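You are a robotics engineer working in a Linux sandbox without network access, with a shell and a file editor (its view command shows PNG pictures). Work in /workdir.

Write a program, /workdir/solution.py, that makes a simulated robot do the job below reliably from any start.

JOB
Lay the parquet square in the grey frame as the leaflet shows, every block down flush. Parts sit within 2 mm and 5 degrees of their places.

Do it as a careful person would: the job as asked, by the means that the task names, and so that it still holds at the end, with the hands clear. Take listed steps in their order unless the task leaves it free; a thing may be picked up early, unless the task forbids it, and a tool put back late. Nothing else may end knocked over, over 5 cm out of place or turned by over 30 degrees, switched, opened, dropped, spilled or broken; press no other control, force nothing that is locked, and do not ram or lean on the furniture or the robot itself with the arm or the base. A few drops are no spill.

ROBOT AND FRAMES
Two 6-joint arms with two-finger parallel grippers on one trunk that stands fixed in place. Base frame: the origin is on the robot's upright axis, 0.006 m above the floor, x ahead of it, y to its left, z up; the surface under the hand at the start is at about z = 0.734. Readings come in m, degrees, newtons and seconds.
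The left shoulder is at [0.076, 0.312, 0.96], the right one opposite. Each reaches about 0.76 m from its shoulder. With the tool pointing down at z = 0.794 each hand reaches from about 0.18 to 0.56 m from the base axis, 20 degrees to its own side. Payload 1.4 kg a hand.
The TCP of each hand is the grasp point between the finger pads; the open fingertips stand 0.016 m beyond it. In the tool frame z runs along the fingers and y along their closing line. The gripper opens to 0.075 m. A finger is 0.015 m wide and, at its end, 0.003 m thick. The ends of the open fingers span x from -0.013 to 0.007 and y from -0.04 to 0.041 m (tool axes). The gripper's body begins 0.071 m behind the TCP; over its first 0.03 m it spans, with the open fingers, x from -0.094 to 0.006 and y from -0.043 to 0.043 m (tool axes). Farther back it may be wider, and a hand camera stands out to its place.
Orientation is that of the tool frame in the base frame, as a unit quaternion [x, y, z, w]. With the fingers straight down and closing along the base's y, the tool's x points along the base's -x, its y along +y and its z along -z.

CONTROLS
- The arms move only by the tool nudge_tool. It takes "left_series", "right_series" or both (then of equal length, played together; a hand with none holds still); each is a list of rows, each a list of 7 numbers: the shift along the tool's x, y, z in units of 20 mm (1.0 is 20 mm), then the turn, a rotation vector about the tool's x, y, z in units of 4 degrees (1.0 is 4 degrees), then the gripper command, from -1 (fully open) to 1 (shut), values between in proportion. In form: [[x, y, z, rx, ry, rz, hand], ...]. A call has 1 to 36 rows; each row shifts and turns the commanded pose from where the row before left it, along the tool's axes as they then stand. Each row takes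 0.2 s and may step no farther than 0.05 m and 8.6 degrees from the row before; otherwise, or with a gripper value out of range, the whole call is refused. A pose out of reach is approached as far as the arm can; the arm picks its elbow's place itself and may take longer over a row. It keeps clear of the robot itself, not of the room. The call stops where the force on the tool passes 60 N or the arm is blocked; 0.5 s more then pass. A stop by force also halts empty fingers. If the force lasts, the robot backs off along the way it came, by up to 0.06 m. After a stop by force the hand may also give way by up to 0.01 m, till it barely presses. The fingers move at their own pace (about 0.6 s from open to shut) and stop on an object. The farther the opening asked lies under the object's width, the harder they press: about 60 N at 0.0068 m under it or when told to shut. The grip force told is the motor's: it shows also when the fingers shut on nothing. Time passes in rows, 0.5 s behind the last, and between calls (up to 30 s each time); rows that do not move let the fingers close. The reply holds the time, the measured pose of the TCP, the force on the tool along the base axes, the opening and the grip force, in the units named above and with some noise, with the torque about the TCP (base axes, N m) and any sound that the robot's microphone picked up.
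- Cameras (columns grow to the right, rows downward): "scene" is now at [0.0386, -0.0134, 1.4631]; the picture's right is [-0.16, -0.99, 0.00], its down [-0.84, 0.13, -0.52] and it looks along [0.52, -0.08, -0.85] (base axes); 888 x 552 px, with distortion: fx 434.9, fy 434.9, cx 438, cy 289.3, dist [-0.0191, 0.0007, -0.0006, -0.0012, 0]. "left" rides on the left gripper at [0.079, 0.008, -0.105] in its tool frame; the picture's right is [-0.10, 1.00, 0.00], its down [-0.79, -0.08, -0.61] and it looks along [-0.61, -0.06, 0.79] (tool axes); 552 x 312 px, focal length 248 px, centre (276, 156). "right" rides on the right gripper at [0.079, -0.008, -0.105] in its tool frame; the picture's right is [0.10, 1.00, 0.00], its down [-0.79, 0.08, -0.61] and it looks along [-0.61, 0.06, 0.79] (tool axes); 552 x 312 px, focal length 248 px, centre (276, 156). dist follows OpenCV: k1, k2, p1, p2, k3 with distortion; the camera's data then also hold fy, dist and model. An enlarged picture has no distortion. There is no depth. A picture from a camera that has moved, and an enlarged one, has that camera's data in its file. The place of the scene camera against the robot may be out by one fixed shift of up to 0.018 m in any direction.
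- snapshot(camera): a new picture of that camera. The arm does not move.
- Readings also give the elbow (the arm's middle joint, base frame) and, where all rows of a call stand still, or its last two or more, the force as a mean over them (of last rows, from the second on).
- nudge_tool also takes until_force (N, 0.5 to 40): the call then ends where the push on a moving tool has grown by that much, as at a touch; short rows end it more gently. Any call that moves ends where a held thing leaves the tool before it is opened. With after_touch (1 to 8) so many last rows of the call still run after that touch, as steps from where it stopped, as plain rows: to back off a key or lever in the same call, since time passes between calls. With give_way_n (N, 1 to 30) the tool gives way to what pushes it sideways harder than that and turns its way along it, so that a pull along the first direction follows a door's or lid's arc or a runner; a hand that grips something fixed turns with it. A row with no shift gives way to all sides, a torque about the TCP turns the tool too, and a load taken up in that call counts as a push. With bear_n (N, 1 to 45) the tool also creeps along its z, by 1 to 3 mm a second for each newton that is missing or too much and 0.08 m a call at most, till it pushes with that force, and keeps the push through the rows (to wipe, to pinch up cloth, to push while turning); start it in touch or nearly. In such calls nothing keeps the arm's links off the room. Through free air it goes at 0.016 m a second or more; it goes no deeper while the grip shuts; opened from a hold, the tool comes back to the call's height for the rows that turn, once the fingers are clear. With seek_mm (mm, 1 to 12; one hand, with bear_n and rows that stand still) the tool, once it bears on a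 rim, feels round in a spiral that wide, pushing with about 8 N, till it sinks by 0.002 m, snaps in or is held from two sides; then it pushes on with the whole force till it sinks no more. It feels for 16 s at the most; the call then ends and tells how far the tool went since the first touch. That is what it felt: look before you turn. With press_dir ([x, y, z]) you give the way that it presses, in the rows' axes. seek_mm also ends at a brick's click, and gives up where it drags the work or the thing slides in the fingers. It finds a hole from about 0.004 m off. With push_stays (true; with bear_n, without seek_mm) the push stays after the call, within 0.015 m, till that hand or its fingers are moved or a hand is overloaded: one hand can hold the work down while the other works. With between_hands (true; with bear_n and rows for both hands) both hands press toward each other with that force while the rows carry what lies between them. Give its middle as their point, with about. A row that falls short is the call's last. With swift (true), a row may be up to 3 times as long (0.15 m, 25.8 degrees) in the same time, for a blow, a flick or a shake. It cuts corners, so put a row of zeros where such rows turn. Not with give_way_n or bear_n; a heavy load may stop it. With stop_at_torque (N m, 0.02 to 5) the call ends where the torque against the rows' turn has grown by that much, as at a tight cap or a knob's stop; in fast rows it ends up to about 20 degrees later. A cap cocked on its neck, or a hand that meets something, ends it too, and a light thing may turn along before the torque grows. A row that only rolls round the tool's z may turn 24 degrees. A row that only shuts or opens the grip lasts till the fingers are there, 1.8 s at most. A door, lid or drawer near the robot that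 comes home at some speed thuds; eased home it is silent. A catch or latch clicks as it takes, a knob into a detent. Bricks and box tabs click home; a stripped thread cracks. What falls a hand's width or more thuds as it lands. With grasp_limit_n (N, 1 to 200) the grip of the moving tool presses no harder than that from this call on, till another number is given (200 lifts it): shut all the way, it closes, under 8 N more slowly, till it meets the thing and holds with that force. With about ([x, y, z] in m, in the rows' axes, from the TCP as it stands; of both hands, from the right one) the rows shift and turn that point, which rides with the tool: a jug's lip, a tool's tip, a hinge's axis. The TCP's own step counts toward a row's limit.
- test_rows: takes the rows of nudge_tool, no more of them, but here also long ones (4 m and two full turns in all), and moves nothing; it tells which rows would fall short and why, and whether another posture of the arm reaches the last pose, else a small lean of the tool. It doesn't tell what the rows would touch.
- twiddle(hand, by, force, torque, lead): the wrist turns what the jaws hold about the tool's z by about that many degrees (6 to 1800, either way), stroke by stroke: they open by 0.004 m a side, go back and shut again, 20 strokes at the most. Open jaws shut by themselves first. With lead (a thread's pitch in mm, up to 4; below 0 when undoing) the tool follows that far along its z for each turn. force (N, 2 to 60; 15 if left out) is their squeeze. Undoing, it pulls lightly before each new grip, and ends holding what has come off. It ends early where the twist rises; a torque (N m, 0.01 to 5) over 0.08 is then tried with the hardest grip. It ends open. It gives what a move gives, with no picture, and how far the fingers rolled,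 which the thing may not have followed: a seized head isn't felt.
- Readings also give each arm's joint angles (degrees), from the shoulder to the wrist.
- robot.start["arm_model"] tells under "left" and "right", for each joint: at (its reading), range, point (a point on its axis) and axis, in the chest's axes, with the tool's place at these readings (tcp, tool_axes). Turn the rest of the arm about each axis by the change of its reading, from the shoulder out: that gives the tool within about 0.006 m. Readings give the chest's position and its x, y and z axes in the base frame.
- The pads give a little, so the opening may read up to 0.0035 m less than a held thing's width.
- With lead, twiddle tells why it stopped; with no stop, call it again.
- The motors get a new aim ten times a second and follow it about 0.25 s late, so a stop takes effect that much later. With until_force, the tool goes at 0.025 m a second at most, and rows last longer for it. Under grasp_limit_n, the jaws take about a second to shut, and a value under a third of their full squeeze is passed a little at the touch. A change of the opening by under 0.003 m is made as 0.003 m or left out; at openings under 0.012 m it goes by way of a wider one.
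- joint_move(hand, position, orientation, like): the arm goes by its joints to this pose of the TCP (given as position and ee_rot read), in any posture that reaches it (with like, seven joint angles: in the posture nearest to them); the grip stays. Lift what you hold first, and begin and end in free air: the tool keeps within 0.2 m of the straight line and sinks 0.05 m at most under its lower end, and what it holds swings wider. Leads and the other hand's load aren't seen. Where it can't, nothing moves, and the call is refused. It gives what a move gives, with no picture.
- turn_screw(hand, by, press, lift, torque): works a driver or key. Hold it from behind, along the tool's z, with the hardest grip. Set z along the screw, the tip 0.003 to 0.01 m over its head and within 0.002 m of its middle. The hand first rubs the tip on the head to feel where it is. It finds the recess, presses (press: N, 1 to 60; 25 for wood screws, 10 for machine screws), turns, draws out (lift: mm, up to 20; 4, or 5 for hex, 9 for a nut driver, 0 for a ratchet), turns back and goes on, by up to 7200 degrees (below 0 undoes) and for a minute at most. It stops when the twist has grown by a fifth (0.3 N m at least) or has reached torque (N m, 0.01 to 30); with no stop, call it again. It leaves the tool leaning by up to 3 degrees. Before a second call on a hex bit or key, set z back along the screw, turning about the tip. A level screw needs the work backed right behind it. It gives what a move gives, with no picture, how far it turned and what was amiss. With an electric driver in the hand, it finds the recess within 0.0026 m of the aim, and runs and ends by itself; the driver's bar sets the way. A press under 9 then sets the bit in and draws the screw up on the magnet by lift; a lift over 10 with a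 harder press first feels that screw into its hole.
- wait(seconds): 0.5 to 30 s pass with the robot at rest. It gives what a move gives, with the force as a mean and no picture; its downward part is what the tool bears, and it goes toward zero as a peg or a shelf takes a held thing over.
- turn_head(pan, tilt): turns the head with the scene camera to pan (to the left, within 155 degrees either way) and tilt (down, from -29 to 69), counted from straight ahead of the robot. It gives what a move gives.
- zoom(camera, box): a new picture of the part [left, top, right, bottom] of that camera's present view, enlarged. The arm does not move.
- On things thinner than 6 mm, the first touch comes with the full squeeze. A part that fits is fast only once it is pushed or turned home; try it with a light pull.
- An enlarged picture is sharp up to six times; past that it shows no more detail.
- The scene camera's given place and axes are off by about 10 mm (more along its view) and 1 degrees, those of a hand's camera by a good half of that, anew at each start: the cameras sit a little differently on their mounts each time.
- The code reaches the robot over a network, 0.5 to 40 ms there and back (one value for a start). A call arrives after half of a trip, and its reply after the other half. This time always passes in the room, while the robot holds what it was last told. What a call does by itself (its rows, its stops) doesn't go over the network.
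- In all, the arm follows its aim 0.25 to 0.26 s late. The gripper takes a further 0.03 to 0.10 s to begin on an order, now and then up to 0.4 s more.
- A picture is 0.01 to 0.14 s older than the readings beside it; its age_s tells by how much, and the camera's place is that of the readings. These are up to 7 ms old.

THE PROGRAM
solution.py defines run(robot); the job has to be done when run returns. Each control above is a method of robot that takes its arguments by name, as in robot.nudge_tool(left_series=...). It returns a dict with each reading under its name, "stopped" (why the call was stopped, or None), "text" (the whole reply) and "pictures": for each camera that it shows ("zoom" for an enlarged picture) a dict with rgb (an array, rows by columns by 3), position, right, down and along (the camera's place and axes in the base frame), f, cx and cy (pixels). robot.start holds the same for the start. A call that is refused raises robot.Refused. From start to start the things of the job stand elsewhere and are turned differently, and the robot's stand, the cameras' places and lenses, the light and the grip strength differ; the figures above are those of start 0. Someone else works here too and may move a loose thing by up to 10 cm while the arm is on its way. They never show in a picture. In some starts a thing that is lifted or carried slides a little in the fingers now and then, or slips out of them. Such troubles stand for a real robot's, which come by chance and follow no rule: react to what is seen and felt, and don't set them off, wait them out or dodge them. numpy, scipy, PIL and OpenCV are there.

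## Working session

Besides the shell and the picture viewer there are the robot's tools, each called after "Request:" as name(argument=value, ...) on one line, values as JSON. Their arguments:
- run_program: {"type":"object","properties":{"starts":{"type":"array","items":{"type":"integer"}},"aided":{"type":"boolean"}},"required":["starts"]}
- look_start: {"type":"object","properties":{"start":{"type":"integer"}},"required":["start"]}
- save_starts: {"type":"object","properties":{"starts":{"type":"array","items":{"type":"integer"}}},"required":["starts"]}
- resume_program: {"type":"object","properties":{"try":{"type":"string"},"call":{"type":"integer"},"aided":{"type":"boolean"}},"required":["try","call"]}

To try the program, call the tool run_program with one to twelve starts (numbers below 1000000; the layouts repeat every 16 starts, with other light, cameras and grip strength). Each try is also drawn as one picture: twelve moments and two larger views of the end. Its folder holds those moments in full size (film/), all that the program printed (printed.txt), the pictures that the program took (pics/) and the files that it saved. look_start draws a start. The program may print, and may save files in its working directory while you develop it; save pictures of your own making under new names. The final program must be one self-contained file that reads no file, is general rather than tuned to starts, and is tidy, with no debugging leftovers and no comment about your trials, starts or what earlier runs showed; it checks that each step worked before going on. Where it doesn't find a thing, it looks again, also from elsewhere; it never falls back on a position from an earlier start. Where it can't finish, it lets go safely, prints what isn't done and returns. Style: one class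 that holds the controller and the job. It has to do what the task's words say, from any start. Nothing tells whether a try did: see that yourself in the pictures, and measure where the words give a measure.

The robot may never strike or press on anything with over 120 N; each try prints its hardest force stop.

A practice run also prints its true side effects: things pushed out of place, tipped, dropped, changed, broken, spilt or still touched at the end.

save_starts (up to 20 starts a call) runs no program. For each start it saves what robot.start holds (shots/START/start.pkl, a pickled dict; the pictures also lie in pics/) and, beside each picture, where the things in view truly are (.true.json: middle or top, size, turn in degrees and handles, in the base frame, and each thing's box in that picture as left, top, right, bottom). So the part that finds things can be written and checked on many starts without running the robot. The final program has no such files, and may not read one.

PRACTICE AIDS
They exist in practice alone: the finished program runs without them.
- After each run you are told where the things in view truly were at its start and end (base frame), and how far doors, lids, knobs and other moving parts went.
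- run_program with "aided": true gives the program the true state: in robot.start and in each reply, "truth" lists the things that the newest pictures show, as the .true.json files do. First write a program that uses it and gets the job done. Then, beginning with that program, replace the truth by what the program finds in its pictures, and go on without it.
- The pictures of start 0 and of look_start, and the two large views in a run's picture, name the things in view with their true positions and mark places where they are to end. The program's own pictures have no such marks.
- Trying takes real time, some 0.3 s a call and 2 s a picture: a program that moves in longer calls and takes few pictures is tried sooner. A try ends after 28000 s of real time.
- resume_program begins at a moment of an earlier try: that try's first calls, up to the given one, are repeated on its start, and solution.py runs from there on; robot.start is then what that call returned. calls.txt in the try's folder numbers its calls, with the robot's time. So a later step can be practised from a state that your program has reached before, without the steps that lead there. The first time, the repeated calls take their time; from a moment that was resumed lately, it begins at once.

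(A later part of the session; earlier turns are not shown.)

```bash
cd /workdir && python3 dev/brief.py runs/016_*
```

```text
== runs/016_start1 => 
43 pick r oak@-181,-0 c0 [-8,0,-33,0] 
47 lay r c4 (0.5 -1.4 25.6) (-0.3 -1.3 21.1) (0.1 1.1 8.) (0.8 1.8 26.) (0.5 0.2 3.) | => o[0.5 0.5 0. -0.1]
69 pick r oak@-32,-370 c0 [-2,0,12,0] 
74 lay r c0 (-1.2 -1.6 23.2) (0.4 1.3 23.8) (-0.1 -0. 4.9) | => o[-0.1 -0.4 0. 0.5]
90 poke r oak@-0,95 c2 [ 0. 0. -0.]  => o[-0.1 0.6 0. 0.]
98 pick r oak@-68,-194 c0 [1,0,0,0] 
103 lay r c5 (-1. 2.4 23.8) (0.6 0.7 23.2) (0.9 -0.4 6.) | => o[0.1 -0.5 0. 0.3]
119 pick r oak@-89,-307 c0 [-2,180,0,0] 
123 lay r c5 (2. 1.7 25.1) (-2.1 -0.4 24.6) (0.6 1. 4.3) | => o[-0.5 0.3 -0. 0.1]
137 relay  | => 
154 pick r walnut@-208,97 c0 [5,0,-12,0] 
159 lay r c0 (0. -0.3 26.) (-0.6 0.3 24.5) (0.9 0.2 16.2) (-0.2 -0.1 23.3) (-1.1 1.1 17.2) (-1.5 1.2 23.8) (-0. 0.6 10.) | => w[0.1 -2.7 -0. -0.8]
187 poke r walnut@64,9 c2 [ 0. -0. -0.]  => w[0.5 1.1 0. -0.]
195 pick l walnut@-21,565 c0 [-58,0,33,0] 
200 lay l c5 (-0.8 -3.3 23.9) (0.8 1.9 22.4) NO:walnut0.00 NO:walnut0.00
210 ->  
210 put_away  | => 
221 pick l walnut@129,310 c0 [-58,0,33,0] 
226 lay l c5 NO:walnut1.00 NO:walnut1.00
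229 ->  
229 put_away  | => 
240 pick r walnut@-183,117 c0 [-2,0,12,0] 
245 lay r c0 (0.5 0.9 27.1) (-0.1 0.6 22.8) (0.8 1.5 10.7) | => w0.79/0.79[-0.1 -1.6 0. 0.6]
260 poke r walnut@-10,65 c2 [0. 0. 0.]  => w[-0.1 0.7 0. 0.1]
268 pick r walnut@-173,-59 c0 [-1,180,0,0] 
273 lay r c0 (-1.7 -0.4 28.) (-0.4 1.1 25.) (0.2 -0.6 10.8) | => w[-0. -0.9 -0. -0.6] w[-0.4 1. -0. -0.]
287 poke r walnut@10,-66 c2 [-0. -0. -0.]  => w[0.4 0.9 -0. 0.]
295 relay   => NO:walnut0.49/0.60/0.57 add_block walnut <150.4 263.8 7.2 y178.3 t0.0>
310 relay  | => 
327 pick r walnut@-188,102 c0 [1,0,0,0] 
332 lay r c0 (-1. 0.6 25.9) (0.7 1. 23.9) (-0.7 0.4 13.8) | => w[-0.8 -0.1 0. -0.1]
347 pick r maple@-76,190 c0 [-2,0,12,0] 
352 lay r c0 (-0.9 0.6 27.2) (-0.2 0.4 23.2) (0.6 0.3 13.1) | => m[0.7 0.7 0. -0.7]
368 pick r maple@-122,295 c0 [5,0,-12,0] 
373 lay r c0 (2.3 -1. 26.4) (-0.2 0.6 23.7) (0.5 0.6 8.1) | => m[0.1 -1.3 0. -0.1]
388 poke r maple@-37,19 c2 [-0. 0. -0.]  => m[1.2 0.8 -0. -0.3] w[-0.9 0.4 -0. -0.2]
396 relay  | => 
413 pick r maple@-168,188 c0 [-1,180,0,0] 
418 lay r c0 (0.1 0.1 27.5) (0.9 -0.6 22.8) (0.2 0.2 16.4) (0.2 -0.2 23.5) (1.1 1.3 12.8) | => m[-1.8 -0.7 0. 0.6]
439 poke r maple@-17,-37 c2 [-0. 0. -0.]  => m[0.9 -0.6 -0. 0.] w[1. 1.1 0. -0.]
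447 relay  | => 
463 pick r maple@-141,188 c0 [1,0,0,0] 
468 lay r c0 (0.4 1.4 26.8) (0.6 0.4 23.4) (1. 0.6 11.3) | => m[0.5 -0.9 -0. 0.4]
484 poke r maple@37,-20 c2 [ 0. -0. 0.]  => m[0.4 1.4 0. -0.] m[0.8 -1. 0. -0.3]
492 poke r maple@-37,20 c2 [-0. 0. -0.]  => m[0.9 0.7 -0. -0.5]
500 relay  NO:cherry0.50 | => 
516 pick r cherry@-84,196 c0 [1,0,0,0] 
521 lay r c0 (1.6 1.3 26.3) (-2. 0.4 23.4) (-0.7 0.2 15.6) | => c0.77/0.73[-0.6 0.6 -0. -0.1] => m[0.3 -0.4 0. -0.6] m[0.4 1.5 0. -0.3] m[0.8 0.7 0. -0.3] m[0.9 0.5 0. -0.3] c0.77/0.73[-0.8 0.6 -0. -0.1] o[-0.3 0.5 0. -0.] o[0.6 0.3 0. 0.] w[-0.2 1.2 0. 0.2] w[-0. 0.7 0. 0.2] o[0.3 0.8 0. -0.] w[-0.1 0.7 0. -0.2] o[-0.1 0.6 0. -0.] w[-0.9 0.3 0. 0.]
real 861 s, robot 780 s 
final c(-0.8 0.6) m(0.3 -0.4) m(0.4 1.5) m(0.8 0.7) m(0.9 0.5) o(-0.3 0.5) o(0.6 0.3) o(0.3 0.8) o(-0.1 0.6) w(-0.2 1.2) w(-0.0 0.7) w(-0.1 0.7) w(-0.9 0.3) 
== runs/016_start12 => 
43 pick r oak@-34,-271 c0 [2,180,12,0] 
47 lay r c0 (0.6 0.2 23.6) (-0.2 -0.9 22.8) (-0.3 0.4 1.7) | => o[-0.1 0.2 0. -0.2]
62 pick r oak@-58,-411 c0 [1,0,0,0] 
66 lay r c0 (-2.4 -2.6 22.8) (-0.9 0.1 23.4) (-0.2 0.7 7.) (0.1 0.1 23.9) (-0.1 0.1 0.7) | => o[0.2 -0.3 0. -0.1] o[0.7 0.7 0. 0.]
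88 pick r oak@-117,-333 c0 [23,0,-12,0] 
93 lay r c1 (3.1 -0.8 21.9) (0. -0.6 23.9) (0.1 0.8 9.4) (-0.1 -0. 23.4) (0.6 0.6 8.6) (0.2 0.9 24.1) (0.2 0.3 9.6) (-0.8 -0.8 23.) (-0.5 0.7 9.)
120 ->  
120 put_away  | => 
132 pick r oak@-148,225 c0 [1,0,0,0] 
137 lay r c5 (-0.6 1.8 22.2) (-0.4 -0.5 25.9) (0.8 0.3 4.3) | => o[0.2 -0.3 0. -0.2]
153 pick r oak@-81,-184 c0 [-2,180,0,0] 
158 lay r c5 (-1.8 0.7 26.8) (0.2 1.9 23.4) (0.2 -0.1 0.7) | => o[-0.5 -0.1 0. -0.4]
172 pick r walnut@38,202 c0 [22,180,23,0] 
177 lay r c1 (1.1 -0.6 24.) (0.5 0.8 23.8) (0.4 0.8 12.4) | => w[0.1 -0.7 -0. -0.4]
193 poke r walnut@66,9 c2 [ 0. -0. -0.]  => w0.81/0.81[0.2 1. 0. -0.1]
201 pick l walnut@24,544 c0 [-19,0,12,0] 
206 lay l c1 (0.1 1.1 28.3) (-0.6 -1. 25.3) (0.6 -0.5 14.4) | => w[0.6 -1.3 0. -0.2] o[0.7 0.6 0. -0.]
222 poke r walnut@-9,65 c2 [ 0. 0. -0.]  => w[0.7 0.7 0. 0.1]
230 pick l walnut@105,297 c0 [5,180,23,0] 
235 lay l c1 (1.6 -1.6 24.1) (0.9 0.1 25.) (-0.5 -0.2 15.1) | => NO:walnut0.64/0.62/0.64 add_block walnut <-63.9 -9.3 19.0 y90.1 t0.0>
257 poke r walnut@-64,-9 c2 [-0. 0. -0.]  => w[0.3 0.6 -0. 0.]
265 relay   => w0.15/0.84[5.1 -6.9 -0. 20.2]
274 relay   => w0.28/0.99[-5.1 -4.1 0. 6.4]
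283 pick l walnut@64,499 c0 [58,180,33,0] 
288 lay l c5 (-1.3 0.9 24.5) (-1.5 -0.3 23.9) NO:walnut1.00 NO:walnut1.00
298 ->  
298 put_away  | => w[-0.8 1.1 -0. -0.1]
309 pick r walnut@-186,34 c0 [-1,180,0,0] 
314 lay r c0 (-2.3 -1.3 23.3) (0.8 0.5 23.4) (-0.1 0.2 11.1) | => w[-0.5 -2.4 -0. -2.4]
328 poke r walnut@10,-64 c2 [-0. -0.01 -0. ]  => w[-0.5 1.2 -0. 0.4] w[0.2 1.2 0. -0.3]
336 pick l maple@-135,429 c0 [-27,0,23,0] 
341 lay l c1 (1.2 1.8 30.4) (-0.7 0.7 23.) (0.8 1. 10.5) | => m[-0.3 -0.5 -0. 0.1] w[-0.2 -0.2 0. 0.] w0.83/0.83[-0.6 1.2 0. 0.5]
357 pick l maple@-20,372 c0 [5,180,23,0] 
362 lay l c1 (0.4 0.9 27.8) (-0.8 0.6 24.) (1.1 -0.4 16.1) (0.5 -0.7 24.3) (-0.2 1.2 11.1) | => m[-0.6 -1. 0. 0.] m[1. -0.6 0. 0.3] w0.84/0.88[0.3 1.1 0. -0.1]
383 poke r maple@-37,18 c2 [-0. 0. -0.]  => m[0.7 0.9 -0. -0.3] w0.84/0.84[0.3 1.1 0. -0.1]
391 pick r maple@-116,304 c0 [27,180,23,0] 
396 lay r c1 (3.4 -0.6 23.4) (1.4 0.8 23.8) (-1. 0. 9.8) | => m[-0.7 -0.2 0. 0.6] w0.84/0.96[0.3 1.1 0. -0.1]
411 pick r maple@-202,348 c0 [7,180,33,0] 
416 lay r c2 (1.8 -1.2 23.8) (1. 1.6 23.4) (0.7 0.6 12.1) | => m[0.7 0.7 0. 0.3]
432 pick r cherry@-163,142 c1 [5,0,-12,0] 
437 lay r c0 (0.6 1. 27.3) (-0.5 -0.6 24.1) (0.3 0.1 16.9) (0.4 0.4 22.1) (-0.4 0.1 16.5) (0.8 -0. 24.6) (0.4 0.2 16.8) (0.3 0.6 23.2) (-2.7 0.2 14.4) | => c0.75/0.75[-0.5 -0.2 -0. 0.3] => m[0.7 1. 0. -0.1] m[1. -0.1 0. 0.1] m[0.3 0.4 0. -0.1] c0.75/0.75[-0.7 -0.3 -0. 0.2] w[-0.2 0.3 0. -0.2] w[-0.3 0.5 0. -0.1] o[-0.1 0.6 0. -0.] o[0.4 0.3 0. 0.] o[0.6 0.7 0. 0.] m[-0.9 0.3 0. -0.1] w[-0.5 1. 0. -0.3] o[0.4 0.7 0. -0.] w[0.1 0.3 0. -0.]
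real 746 s, robot 671 s 
final c(-0.7 -0.3) m(0.7 1.0) m(1.0 -0.1) m(0.3 0.4) m(-0.9 0.3) o(-0.1 0.6) o(0.4 0.3) o(0.6 0.7) o(0.4 0.7) w(-0.2 0.3) w(-0.3 0.5) w(-0.5 1.0) w(0.1 0.3) 
== runs/016_start9 => 
43 pick r oak@1,-277 c0 [43,180,33,0] 
47 lay r c4 (3.8 -0.7 25.) (0.6 0.4 23.3) (0.3 -0.7 1.) | => o[0.1 0.8 0. -0.]
63 pick r oak@-36,-338 c0 [-2,180,0,0] 
68 lay r c0 (0.2 1. 23.) (-1. 0.4 23.4) (0. -0.1 2.4) | => o[-0. -0.3 0. 0.4]
83 poke l oak@0,-95 c2 [ 0. -0. 0.]  => o[-0.1 0.5 0. -0.]
91 relay  | => 
108 pick l oak@-174,-172 c0 [-2,0,12,0] 
113 lay l c0 (-1.7 0.3 19.7) (0.1 0. 23.6) (0.9 -0.4 0.9) | => o[0.7 -0.4 -0. -0.1] o[0.8 0.8 0. -0.]
128 pick r oak@59,-181 c0 [-2,0,12,0] 
133 lay r c0 (-2.5 2.5 22.) (-0.4 1.1 23.7) (0.9 0. 2.1) | => o[0.3 -0.6 0. 0.4]
148 poke l oak@-94,0 c2 [-0. -0. -0.]  => o[-0. 0.2 0. 0.]
156 pick l walnut@62,489 c0 [-19,0,12,0] 
161 lay l c1 STOPPED stopped in row 5 (left hand): the held thing left th -> travel False
162 ->   => 
165 pick l walnut@59,486 c0 [-19,0,12,0] L0.15 NO:walnut0.05
168 ->   => NO:walnut0.00/0.00/0.00 add_block walnut <134.9 459.6 7.1 y28.4 t0.0>
177 pick l walnut@135,460 c0 [-5,0,23,0] 
182 lay l c1 (-3.3 0.9 26.5) (-0.3 1. 23.7) (0.4 -0.4 12.5) | => w0.49/0.98[1. -6.9 -0. -0.2]
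198 poke l walnut@60,8 c2 [ 0.01 0. -0. ]  => w[1.5 1.2 0. 0.]
206 poke l walnut@68,8 c3 [-0. 0. -0.]  => w[-1. 1.2 0. 0.]
214 pick l walnut@-5,167 c0 [19,180,12,0] 
219 lay l c1 (-1. -0.1 24.2) (-0.7 0.4 24.6) (-0.7 1.1 11.) | => w[0.2 0.5 -0. 0.1]
234 pick l walnut@-14,381 c0 [1,0,0,0] 
239 lay l c0 (1.2 2.1 27.5) (-0.6 0.6 24.) (0.2 0.1 15.) | => w[-0.1 -4.4 -0. -2.4]
254 poke l walnut@-10,62 c2 [ 0. 0.01 -0. ]  => w[0. 0.9 -0. -0.1]
262 relay   => w0.09/0.80[-2.1 -3.9 -0. -24.5]
271 pick l walnut@130,381 c0 [-1,180,0,0] 
276 lay l c0 (2. 2.1 27.2) (-0.3 0. 23.4) (-0.5 -0.4 18.9) (0.3 -1.4 24.8) (-0.9 0.2 19.3) (-0.3 0.3 23.5) (-0.8 -0.1 19.4) (-0. -0.5 23.6) (-3.2 -0.7 15.9) | => w[-0.4 0.3 0. 0.1]
310 pick l maple@-34,273 c0 [-2,0,12,0] 
315 lay l c0 (-0.1 2.6 28.5) (-0.3 0. 24.2) (0.3 0.3 11.) | => m[0. 0.6 0. 1.3]
331 pick l maple@-151,480 c0 [2,180,12,0] 
335 lay l c0 (-1.3 -2.6 25.7) (1. 0.7 25.1) (-0.1 0.1 9.9) | => m[-0.5 0.5 0. 0.2]
351 pick l maple@-181,136 c0 [1,0,0,0] 
356 lay l c0 (3. -0.9 27.8) (0.2 0.6 23.8) (-0.3 0.6 11.9) | => m[0.1 0.1 -0. -0.5]
371 pick l maple@-183,20 c1 [-27,180,-12,0] 
376 lay l c1 (0.9 3. 27.6) (1.8 1.1 23.1) (0.2 -0.7 17.2) (-0.2 -0.1 24.7) (-0. -0. 14.3) | => m[-0.1 -0.5 0. -0.1] m[1. -0.1 0. -0.4]
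397 pick l cherry@143,270 c0 [-2,0,12,0] 
402 lay l c0 (1.3 3.7 26.6) (0. 0.9 25.1) (0.1 0.1 12.7) | => c[0.6 0.4 0. -0.1] m[-0.6 -0.5 0. 0.1] => m[0.2 1. 0. -0.2] o[0.6 0.8 0. -0.] m[-0.6 -0.5 0. 0.] w[0.1 0.5 0. 0.1] o[-0.6 0.5 0. -0.] c[0.7 0.5 0. -0.2] w[-0.8 0.2 0. -0.4] o[-0.3 0.4 0. 0.] m[0.4 -0.6 0. -0.1] m[1.1 0.5 0. -0.6] w[-0.2 -0.2 0. 0.] o[-0.8 0.2 0. 0.] w[-0.4 1.2 0. -0.3]
real 639 s, robot 583 s 
final c(0.7 0.5) m(0.2 1.0) m(-0.6 -0.5) m(0.4 -0.6) m(1.1 0.5) o(0.6 0.8) o(-0.6 0.5) o(-0.3 0.4) o(-0.8 0.2) w(0.1 0.5) w(-0.8 0.2) w(-0.2 -0.2) w(-0.4 1.2) 
```

```bash
cd /workdir && wc -l dev/*.py && cat solution.py && ls runs
```

```text
  184 dev/arm.py
   36 dev/basic.py
   34 dev/brief.py
    9 dev/data.py
   22 dev/dbg.py
   10 dev/ed.py
  120 dev/find.py
  101 dev/geo.py
  734 dev/job.py
   45 dev/kin.py
    3 dev/replay.py
  122 dev/spy.py
  301 dev/vis.py
 1721 total
import sys,os; sys.path.insert(0,'/workdir/dev')
import spy,job
if os.getcwd().endswith('start12'):
    g=job.grasps_of; job.grasps_of=lambda shape,rolls=None:g(shape)
def run(robot): spy.run(robot,lambda j:j.run())
002_start1
003_start2
004_start3
005_start0
005_start1
005_start2
005_start3
005_start4
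005_start5
005_start6
005_start7
006_start2
006_start3
007_start10
007_start11
007_start12
007_start13
007_start14
007_start15
007_start8
007_start9
008_start3
009_start1
009_start12
010_start14
011_start3
012_start3
013_start0
013_start11
014_start0
014_start11
015_start0
015_start3
016_start1
016_start12
016_start9
```

```bash
cd /workdir && cat dev/geo.py dev/vis.py
```

```text
import itertools
from types import SimpleNamespace as Record

import cv2
import numpy as np
from scipy import ndimage, optimize
from scipy.spatial.transform import Rotation

MM = 0.001
DEG = np.pi / 180
UP = np.array([0.0, 0.0, 1.0])
SIDE = {"left": 1, "right": -1}

# The arms: yaw, shoulder, elbow, wrist pitch, wrist swing, roll.
JOINT_LOW = np.array([-140, -88, 14, -88, -88, -118]) * DEG
JOINT_HIGH = np.array([140, 118, 175, 88, 88, 118]) * DEG
UPPER_ARM = 0.264
FOREARM = np.array([-0.06, 0.0, 0.245])
WRIST_LINK = 0.074
WRIST_TO_TCP = np.array([0.044, 0.0, 0.1663])
FULL_GAP = 0.075


def pose(position=(0, 0, 0), turn=(0, 0, 0)):
    """A 4 x 4 pose from a position and a rotation vector."""
    result = np.eye(4)
    result[:3, :3] = cv2.Rodrigues(np.array(turn, float))[0]
    result[:3, 3] = position
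    return result


def flat_pose(x, y, z, yaw):
    return pose((x, y, z), (0, 0, yaw))


def inverse(frame):
    result = np.eye(4)
    result[:3, :3] = frame[:3, :3].T
    result[:3, 3] = -frame[:3, 3] @ frame[:3, :3]
    return result


def carry(frame, points):
    return np.asarray(points) @ frame[:3, :3].T + frame[:3, 3]


def shifted(frame, shift):
    return pose(shift) @ frame


def turn_of(frame):
    return Rotation.from_matrix(frame[:3, :3]).as_rotvec()


def yaw_of(frame):
    return np.arctan2(frame[1, 0], frame[0, 0])


def wrap(angle, period=2 * np.pi):
    return (angle + period / 2) % period - period / 2


def norm(vectors):
    return np.linalg.norm(vectors, axis=-1)


def unit(vectors):
    return vectors / np.maximum(norm(vectors), 1e-12)[..., None]


def between(first, last, share):
    step = inverse(first) @ last
    return first @ pose(step[:3, 3] * share, turn_of(step) * share)


def arm_frames(hand, joints):
    """The frames of the six joints and of the tool."""
    offsets = [(0.06, 0.3 * SIDE[hand], 0.96), (0.02, 0, 0), (0, 0, UPPER_ARM), FOREARM, (0, 0, WRIST_LINK), (0, 0, 0)]
    frames = [np.eye(4)]
    for offset, axis, angle in zip(offsets, (2, 1, 1, 1, 0, 2), joints):
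        frames.append(frames[-1] @ pose(offset, np.eye(3)[axis] * angle))
    return frames[1:] + [frames[-1] @ pose(WRIST_TO_TCP)]


def arm_joints(hand, tool):
    """The joint angles that put the tool at a pose, or None if it is too far away."""
    wrist = carry(tool, -WRIST_TO_TCP) - (0.06, 0.3 * SIDE[hand], 0.96)
    yaw = np.arctan2(wrist[1], wrist[0])
    axes = flat_pose(0, 0, 0, -yaw) @ tool
    pitch = np.arctan2(axes[0, 2], axes[2, 2]) % (2 * np.pi)
    out = np.hypot(wrist[0], wrist[1]) - 0.02 - WRIST_LINK * np.sin(pitch)
    up = wrist[2] - WRIST_LINK * np.cos(pitch)
    forearm = np.hypot(FOREARM[0], FOREARM[2])
    cosine = (out ** 2 + up ** 2 - UPPER_ARM ** 2 - forearm ** 2) / (2 * UPPER_ARM * forearm)
    if abs(cosine) >= 1:
        return None
    bend = np.arccos(cosine)
    shoulder = np.arctan2(out, up) - np.arctan2(forearm * np.sin(bend), UPPER_ARM + forearm * cosine)
    elbow = bend - np.arctan2(FOREARM[0], FOREARM[2])
    return np.array([yaw, shoulder, elbow, pitch - shoulder - elbow,
                     -np.arcsin(np.clip(axes[1, 2], -1, 1)), np.arctan2(axes[1, 0], axes[1, 1])])
from geo import *

# The kit. A block's own frame sits in the middle of its top face, x along its length, y outward in the pattern.
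PITCH = 0.038
JOINT = 0.0003
THICK = 0.019
FRAME_OUTER = 0.1384
FRAME_INNER = 0.1143
RAIL = 0.0091
PLATE = 0.0118
PLATE_HALF = 0.1396
CHAMFER = 0.001
RAIL_CHAMFER = 0.001


def rectangle(half_x, half_y):
    return np.array([(half_x, half_y), (-half_x, half_y), (-half_x, -half_y), (half_x, -half_y)])


def mitred(half_x, half_y):
    return rectangle(half_x, half_y) + 2 * half_y * np.array([(0, 0), (0, 0), (1, 0), (-1, 0)])


def outward(outline):
    """The outward normals of the sides of an anticlockwise outline."""
    along = unit(np.roll(outline, -1, axis=0) - outline)
    return np.c_[along[:, 1], -along[:, 0]]


def prism(outline, low, high, chamfer=CHAMFER):
    """An upright convex prism with its corners, edges and bounding planes; its level edges are chamfered."""
    top, foot = (np.c_[outline, np.full(len(outline), z)] for z in (high - abs(chamfer), low + max(chamfer, 0)))
    normals = outward(outline)
    walls = np.c_[normals, np.zeros(len(outline)), np.sum(normals * outline, axis=1)]
    edges = np.stack([np.r_[top, foot, top], np.r_[np.roll(top, -1, axis=0), np.roll(foot, -1, axis=0), foot]], axis=1)
    upper = np.c_[-chamfer * normals, np.full(len(outline), abs(chamfer))]
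    bevels = np.r_[upper, upper * (1, 1, -1) * (chamfer > 0), 0 * upper]
    return Record(outline=outline, corners=np.r_[top + abs(chamfer) * UP, foot - max(chamfer, 0) * UP], edges=edges, bevels=bevels,
                  hulls=[np.r_[walls, [(0, 0, 1, high - abs(chamfer)), (0, 0, -1, -low)]]])


def frame_shape():
    """The grey frame, with its origin in the middle of its floor."""
    plate = prism(rectangle(PLATE_HALF, PLATE_HALF), -PLATE, 0, 0)
    outer = prism(rectangle(FRAME_OUTER, FRAME_OUTER), 0, RAIL, 0)
    inner = prism(rectangle(FRAME_INNER, FRAME_INNER), 0, RAIL, -RAIL_CHAMFER)
    rail = rectangle(FRAME_OUTER, (FRAME_OUTER - FRAME_INNER) / 2) + (0, (FRAME_OUTER + FRAME_INNER) / 2)
    rails = [prism(rail @ flat_pose(0, 0, 0, k * np.pi / 2)[:2, :2].T, 0, RAIL, RAIL_CHAMFER) for k in range(4)]
    return Record(outline=plate.outline, rails=rails, corners=np.r_[outer.corners[:4], plate.corners[4:]],
                  edges=np.r_[outer.edges[:4], plate.edges[4:8], inner.edges[:8]],
                  bevels=np.r_[np.zeros((8, 3)), inner.bevels[:8]], hulls=plate.hulls + [part.hulls[0] for part in rails])


def board(outline, depth):
    """A prism of which only the outline of the top is looked for."""
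    shape = prism(outline, -depth, 0, 0)
    return Record(outline=outline, corners=shape.corners, edges=shape.edges[:4], bevels=shape.bevels[:4], hulls=shape.hulls)


FRAME = frame_shape()
LEAFLET = board(rectangle(0.1485, 0.21) + (0.1485, 0), 0.004)
LEAFLET_LEAN = pose(turn=(0, -62 * DEG, 0))
SHOULDERS = Record(shape=board(rectangle(0.155, 0.4), 0.04), pose=pose((0, 0, 0.902)))
SHAPES = {
    "oak": prism(mitred(3 * PITCH - 1.5 * JOINT, (PITCH - JOINT) / 2), -THICK, 0),
    "walnut": prism(rectangle(1.75 * PITCH - JOINT / 2, PITCH / 4 - JOINT / 2), -THICK, 0),
    "maple": prism(rectangle(PITCH - JOINT / 2, (PITCH - JOINT) / 2), -THICK, 0),
    "cherry": prism(rectangle((PITCH - JOINT) / 2, (PITCH - JOINT) / 2), -THICK, 0),
}


def box(xs, ys, zs):
    return np.array(list(itertools.product(xs, ys, zs))) * MM


# The gripper in its tool frame. A finger's y counts outward from its pad.
FINGER_LINES = [np.array([(7, 22.36, -47), (7, 16.97, -34), (7, 9.66, -16.5), (7, 7.45, -11), (7, 4.9, 3.5), (7, 2.97, 14.5)]) * MM,
                np.array([(3, 0.05, 16), (-4.1, 0.05, 16), (-16.66, 0.05, 2), (-33.75, 1.26, -16.3)]) * MM]
FINGER_EDGES = np.concatenate([np.stack([line[:-1], line[1:]], axis=1) for line in FINGER_LINES])
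FINGER_PARTS = [np.r_[box((-4, 7), (0, 3), (16,)), box((-30, 7), (0, 8), (-12,))],
                np.r_[box((-30, 7), (0, 8), (-12,)), box((-70, 7), (0, 25), (-52, -71))]]
PALM = box((-94, 7), (-50, 50), (-100, -57))
HAND_CAMERA = box((0, 115), (-35, 35), (-145, -88))


def both_fingers(points, gap):
    return [(points + (0, gap / 2, 0)) * (1, side, 1) for side in (-1, 1)]


def finger_bodies(gap):
    return [Record(shape=Record(edges=edges, bevels=0 * edges[:, 0], hulls=[]), pose=np.eye(4))
            for edges in both_fingers(FINGER_EDGES, gap)]


def gripper_parts(gap):
    return [PALM] + [part for points in FINGER_PARTS for part in both_fingers(points, gap)]


def make_view(picture):
    camera = pose(picture["position"])
    camera[:3, :3] = Rotation.from_matrix(np.c_[picture["right"], picture["down"], picture["along"]]).as_matrix()
    image = picture["rgb"].astype(np.float32)
    hidden = np.ones(image.shape[:2], np.uint8)
    hidden[5:-5, 5:-5] = 0
    return Record(pose=camera, f=picture["f"], centre=np.array([picture["cx"], picture["cy"]]) - 0.5,
                  image=image, hidden=hidden, maps={})


def project(view, points):
    local = carry(inverse(view.pose), points)
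    return local[..., :2] / np.maximum(local[..., 2:], 0.005) * view.f + view.centre


def lookup(image, pixels):
    """The image's values at the nearest pixels inside it."""
    column = np.clip(np.rint(pixels[..., 0]), 0, image.shape[1] - 1).astype(int)
    row = np.clip(np.rint(pixels[..., 1]), 0, image.shape[0] - 1).astype(int)
    return image[row, column]


def resample(image, pixels):
    flat = pixels.reshape(len(pixels), -1, 2).astype(np.float32)
    values = cv2.remap(image, flat, None, cv2.INTER_LINEAR, borderMode=cv2.BORDER_REPLICATE)
    return values.reshape(pixels.shape[:-1] + image.shape[2:])


def hide(view, points, margin):
    """Marks the part of a view that a convex body with these corners covers."""
    hull = cv2.convexHull(np.clip(project(view, points), -2e4, 2e4).astype(np.int32))
    cv2.fillConvexPoly(view.hidden, hull, 1)
    cv2.polylines(view.hidden, [hull], True, 1, 2 * int(margin) + 1)


def in_sight(view, points, bodies):
    """Which points are in the picture and not behind one of the bodies."""
    seen = lookup(view.hidden, project(view, points)) == 0
    for body in bodies:
        back = inverse(body.pose)
        local, eye = carry(back, points), carry(back, view.pose[:3, 3])
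        for hull in body.shape.hulls:
            room = hull[:, 3] - 0.05 * MM - local @ hull[:, :3].T
            rate = (eye - local) @ hull[:, :3].T + 1e-12
            enters = np.where(rate < 0, room / rate, 0).max(axis=1)
            leaves = np.where(rate > 0, room / rate, 1).min(axis=1)
            seen &= np.maximum(enters, 0) >= leaves
    return seen


def moved(bodies, motion):
    return [Record(shape=body.shape, pose=motion @ body.pose) for body in bodies]


def apparent_edges(view, body):
    """The body's edges; seen from low down, a chamfer's inner border makes the outline."""
    shape = body.shape
    sight = carry(inverse(body.pose), view.pose[:3, 3]) - shape.edges[:, 0]
    from_low = np.sum(sight * shape.bevels * (-1, -1, 1), axis=1) * shape.bevels[:, 2] < 0
    return carry(body.pose, shape.edges + (shape.bevels * from_low[:, None])[:, None])


def in_joint(points, edge, edges):
    """Which points on edges have another edge running close beside them."""
    span = edges[:, 1] - edges[:, 0]
    away = points[:, None] - edges[:, 0]
    share = np.clip(np.sum(away * span, axis=2) / norm(span) ** 2, 0, 1)
    beside = (norm(away - share[..., None] * span) < 3.5 * MM) & (np.abs(unit(span[edge]) @ unit(span).T) > 0.995)
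    return np.sum(beside & (share > 0) & (share < 1), axis=1) > 1


def edge_bits(view, bodies, others, pivot):
    """Cuts the bodies' visible edges into short bits and tells how each shifts when the bodies move about the pivot."""
    edges = [apparent_edges(view, body) for body in bodies + others]
    own = sum(len(part) for part in edges[:len(bodies)])
    edges = np.concatenate(edges)
    span = edges[:, 1] - edges[:, 0]
    counts = np.clip(norm(span) * view.f / norm(edges.mean(axis=1) - view.pose[:3, 3]) / 14, 1, 60).astype(int)
    edge = np.repeat(np.arange(len(edges)), counts)
    share = (np.concatenate([np.arange(count) for count in counts]) + 0.7) / (counts[edge] + 0.4)
    middle, half = edges[edge, 0] + share[:, None] * span[edge], 0.45 * span[edge] / (counts[edge, None] + 0.4)
    keep = in_sight(view, middle, [])
    for end in (middle - half, middle + half):
        keep[keep] = in_sight(view, end[keep], bodies + others)
    edge, middle, half = edge[keep], middle[keep], half[keep]
    pixel, stretch = project(view, middle), (project(view, middle + half) - project(view, middle - half)) / 2
    along = unit(stretch)
    normal = along[:, ::-1] * (1, -1)
    keep = (edge < own) & (norm(stretch) > 1.5)
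    apart = pixel[None] - pixel[keep, None]
    across = np.abs(np.einsum("ijk,ik->ij", apart, normal[keep]))
    beside = (np.abs(np.einsum("ijk,ik->ij", apart, along[keep])) < 10) & (np.abs(along[keep] @ along.T) > 0.95)
    blend = np.where(beside & (across < 4.5), across, 0).max(axis=1, initial=0)
    joint = in_joint(middle[keep], edge[keep], edges)
    blend = np.maximum(blend, joint * 1.5 * MM * view.f / norm(middle[keep] - view.pose[:3, 3]))
    nudged = [project(view, carry(pivot @ pose(step[:3], step[3:]) @ inverse(pivot), middle[keep])) for step in np.eye(6) * 1e-5]
    flow = (np.stack(nudged, axis=-1) - pixel[keep, :, None]) / 1e-5
    return Record(edge=edge[keep], pixel=pixel[keep], stretch=stretch[keep], normal=normal[keep], joint=joint,
                  flow=flow, slope=np.einsum("ij,ijk->ik", normal[keep], flow), noise=np.hypot(0.5, 0.7 * blend))


def edge_profiles(view, bits, offsets):
    """The contrast across each bit of edge, at these offsets in pixels. The two sides of a joint count as one line."""
    grid = (bits.pixel[:, None, None] + offsets[None, :, None, None] * bits.normal[:, None, None]
            + np.linspace(-1, 1, 11)[None, None, :, None] * bits.stretch[:, None, None])
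    strips = resample(view.image, grid).mean(axis=2)
    slope = ndimage.gaussian_filter1d(strips, 1.6, axis=1, order=1)
    slope = slope / (ndimage.gaussian_filter1d(strips, 10, axis=1) + 25)
    contrast = 8 * np.sqrt(np.mean(slope ** 2, axis=2) + 4 * np.var(slope, axis=2))
    return np.where(bits.joint[:, None], 1.5 * ndimage.gaussian_filter1d(contrast, 5, axis=1, mode="constant"), contrast)


def edge_maps(view, blur):
    """For eight directions, how near each pixel is to an edge; at half the picture's size."""
    if "sharp" not in view.maps:
        image = np.log(cv2.resize(view.image, None, fx=0.5, fy=0.5, interpolation=cv2.INTER_AREA) + 25)
        image = 2 * image - image.mean(axis=2, keepdims=True)
        dx, dy = (cv2.Scharr(image, -1, *order) / 16 for order in ((1, 0), (0, 1)))
        xx, xy, yy = (cv2.GaussianBlur(np.mean(a * b, axis=2), (0, 0), 0.7) for a, b in ((dx, dx), (dx, dy), (dy, dy)))
        clear = cv2.resize(view.hidden, xx.shape[::-1], interpolation=cv2.INTER_NEAREST) == 0
        power = [np.maximum((xx - yy) * np.cos(a) + 2 * xy * np.sin(a) - 0.6 * (xx + yy), 0) for a in np.arange(8) * np.pi / 4]
        view.maps["sharp"] = [(2.5 * part / (xx + yy + 0.02) * clear).astype(np.float32) for part in power]
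    if blur not in view.maps:
        size = 2 * int(blur / 4) + 1
        view.maps[blur] = np.array([cv2.GaussianBlur(cv2.dilate(part, np.ones((size, size), np.uint8)), (0, 0), blur / 3)
                                    for part in view.maps["sharp"]])
    return view.maps[blur]


def rough_fit(views, bit_sets, spread):
    """The motion that lays the edges best on the pictures' edges, by a narrowing random search."""
    random = np.random.default_rng(0)
    gain = max(np.sqrt(np.mean(np.sum((bits.slope * spread) ** 2, axis=1))) for bits in bit_sets)
    slopes = np.concatenate([bits.slope for bits in bit_sets]) * spread
    stiffness = slopes.T @ slopes / len(slopes)
    guesses = random.normal(size=(2500, 6)) * 1.2
    for blur in (16, 16, 8, 8, 4, 4, 2, 2):
        if blur > max(gain / 2, 2):
            continue
        score = 0
        for view, bits in zip(views, bit_sets):
            some = slice(None, None, 1 + len(slopes) // 160)
            maps = edge_maps(view, blur)
            pixels = (bits.pixel[some, :, None] + bits.flow[some] @ (guesses * spread).T + 0.5) / 2
            direction = np.rint(np.arctan2(bits.normal[some, 1], bits.normal[some, 0]) * 8 / np.pi).astype(int) % 8
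            column, row = (np.clip(pixels[:, k], 0, maps.shape[2 - k] - 1).astype(int) for k in (0, 1))
            score = score + maps[direction[:, None], row, column].mean(axis=0) * len(bits.edge) / len(slopes)
        best = guesses[np.argsort(0.003 * np.sum(guesses ** 2, axis=1) - score)[:50]]
        scatter = np.linalg.cholesky(np.linalg.inv(stiffness / (0.3 * blur) ** 2 + 4 * np.eye(6)))
        guesses = np.r_[best, np.repeat(best, 24, axis=0) + random.normal(size=(1200, 6)) @ scatter.T]
    return best[0] * spread


def fit(sights, pivot, spread, search=True):
    """Finds the one rigid motion that lays the edges of bodies on those in pictures.

    Each sight is a view, the bodies in it that move, and others that may hide them. The spread is the expected size
    of the motion along and about the pivot's axes. The result tells the motion, the share of the visible edges that
    the pictures bear out, and how well each of the six directions is known.
    """
    spread = np.maximum(spread, 1e-6)
    offsets = np.arange(-9, 9.1, 0.5)
    step = np.zeros(6)
    result = Record(motion=np.eye(4), support=0.0, count=0, error=spread)
    for width in ((None,) if search else ()) + (4.0, 2.5, 2.0):
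        here = pivot @ pose(step[:3], step[3:])
        pairs = [(view, edge_bits(view, moved(bodies, here @ inverse(pivot)), others, here)) for view, bodies, others in sights]
        pairs = [pair for pair in pairs if len(pair[1].edge) >= 3]
        if not pairs:
            return result
        if width is None:
            step = rough_fit(*zip(*pairs), spread)
            continue
        profiles = np.concatenate([edge_profiles(view, bits, offsets) for view, bits in pairs])
        slopes, noise, edge = (np.concatenate([getattr(bits, name) for _, bits in pairs]) for name in ("slope", "noise", "edge"))
        before, at, after = profiles[:, :-2], profiles[:, 1:-1], profiles[:, 2:]
        peak = np.argmax(at * (at >= before) * (at > after) * np.exp(-0.5 * (offsets[1:-1] / width) ** 2), axis=1)
        before, at, after = (part[np.arange(len(peak)), peak] for part in (before, at, after))
        found = offsets[peak + 1] + 0.25 * np.clip((after - before) / np.maximum(2 * at - before - after, 1e-6), -1, 1)
        change = np.zeros(6)
        for scale in (width, width / 2, width / 3, width / 3):
            miss = found - slopes @ change
            weight = at ** 2 / (at ** 2 + 0.15 ** 2) / noise ** 2 / (1 + (miss / np.maximum(scale, noise)) ** 2) ** 2
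            stiffness = (slopes.T * weight) @ slopes + np.diag(spread ** -2)
            change = np.linalg.solve(stiffness, slopes.T @ (weight * found) - step / spread ** 2)
        total = pose(step[:3], step[3:]) @ pose(change[:3], change[3:])
        step = np.r_[total[:3, 3], turn_of(total)]
    borne = (np.abs(miss) < 0.9 + noise) & (at > 0.06)
    return Record(motion=pivot @ total @ inverse(pivot), support=borne.mean(), count=borne.sum(), step=step,
                  error=np.sqrt(np.diag(np.linalg.inv(stiffness))), covariance=np.linalg.inv(stiffness), edge=edge, borne=borne, contrast=at,
                  pairs=pairs, found=found, weight=weight, miss=miss)


def spread_of(shift, lift, lean, turn):
    """The expected errors of a nearly level pose, from millimetres and degrees."""
    return np.array([shift * MM, shift * MM, lift * MM, lean * DEG, lean * DEG, turn * DEG])


def locate(views, body, others, spread, search=True):
    """Fits one body; the result also holds its shape and its new pose."""
    result = fit([(view, [body], others) for view in views], body.pose, spread, search)
    result.shape, result.pose = body.shape, result.motion @ body.pose
    return result
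```

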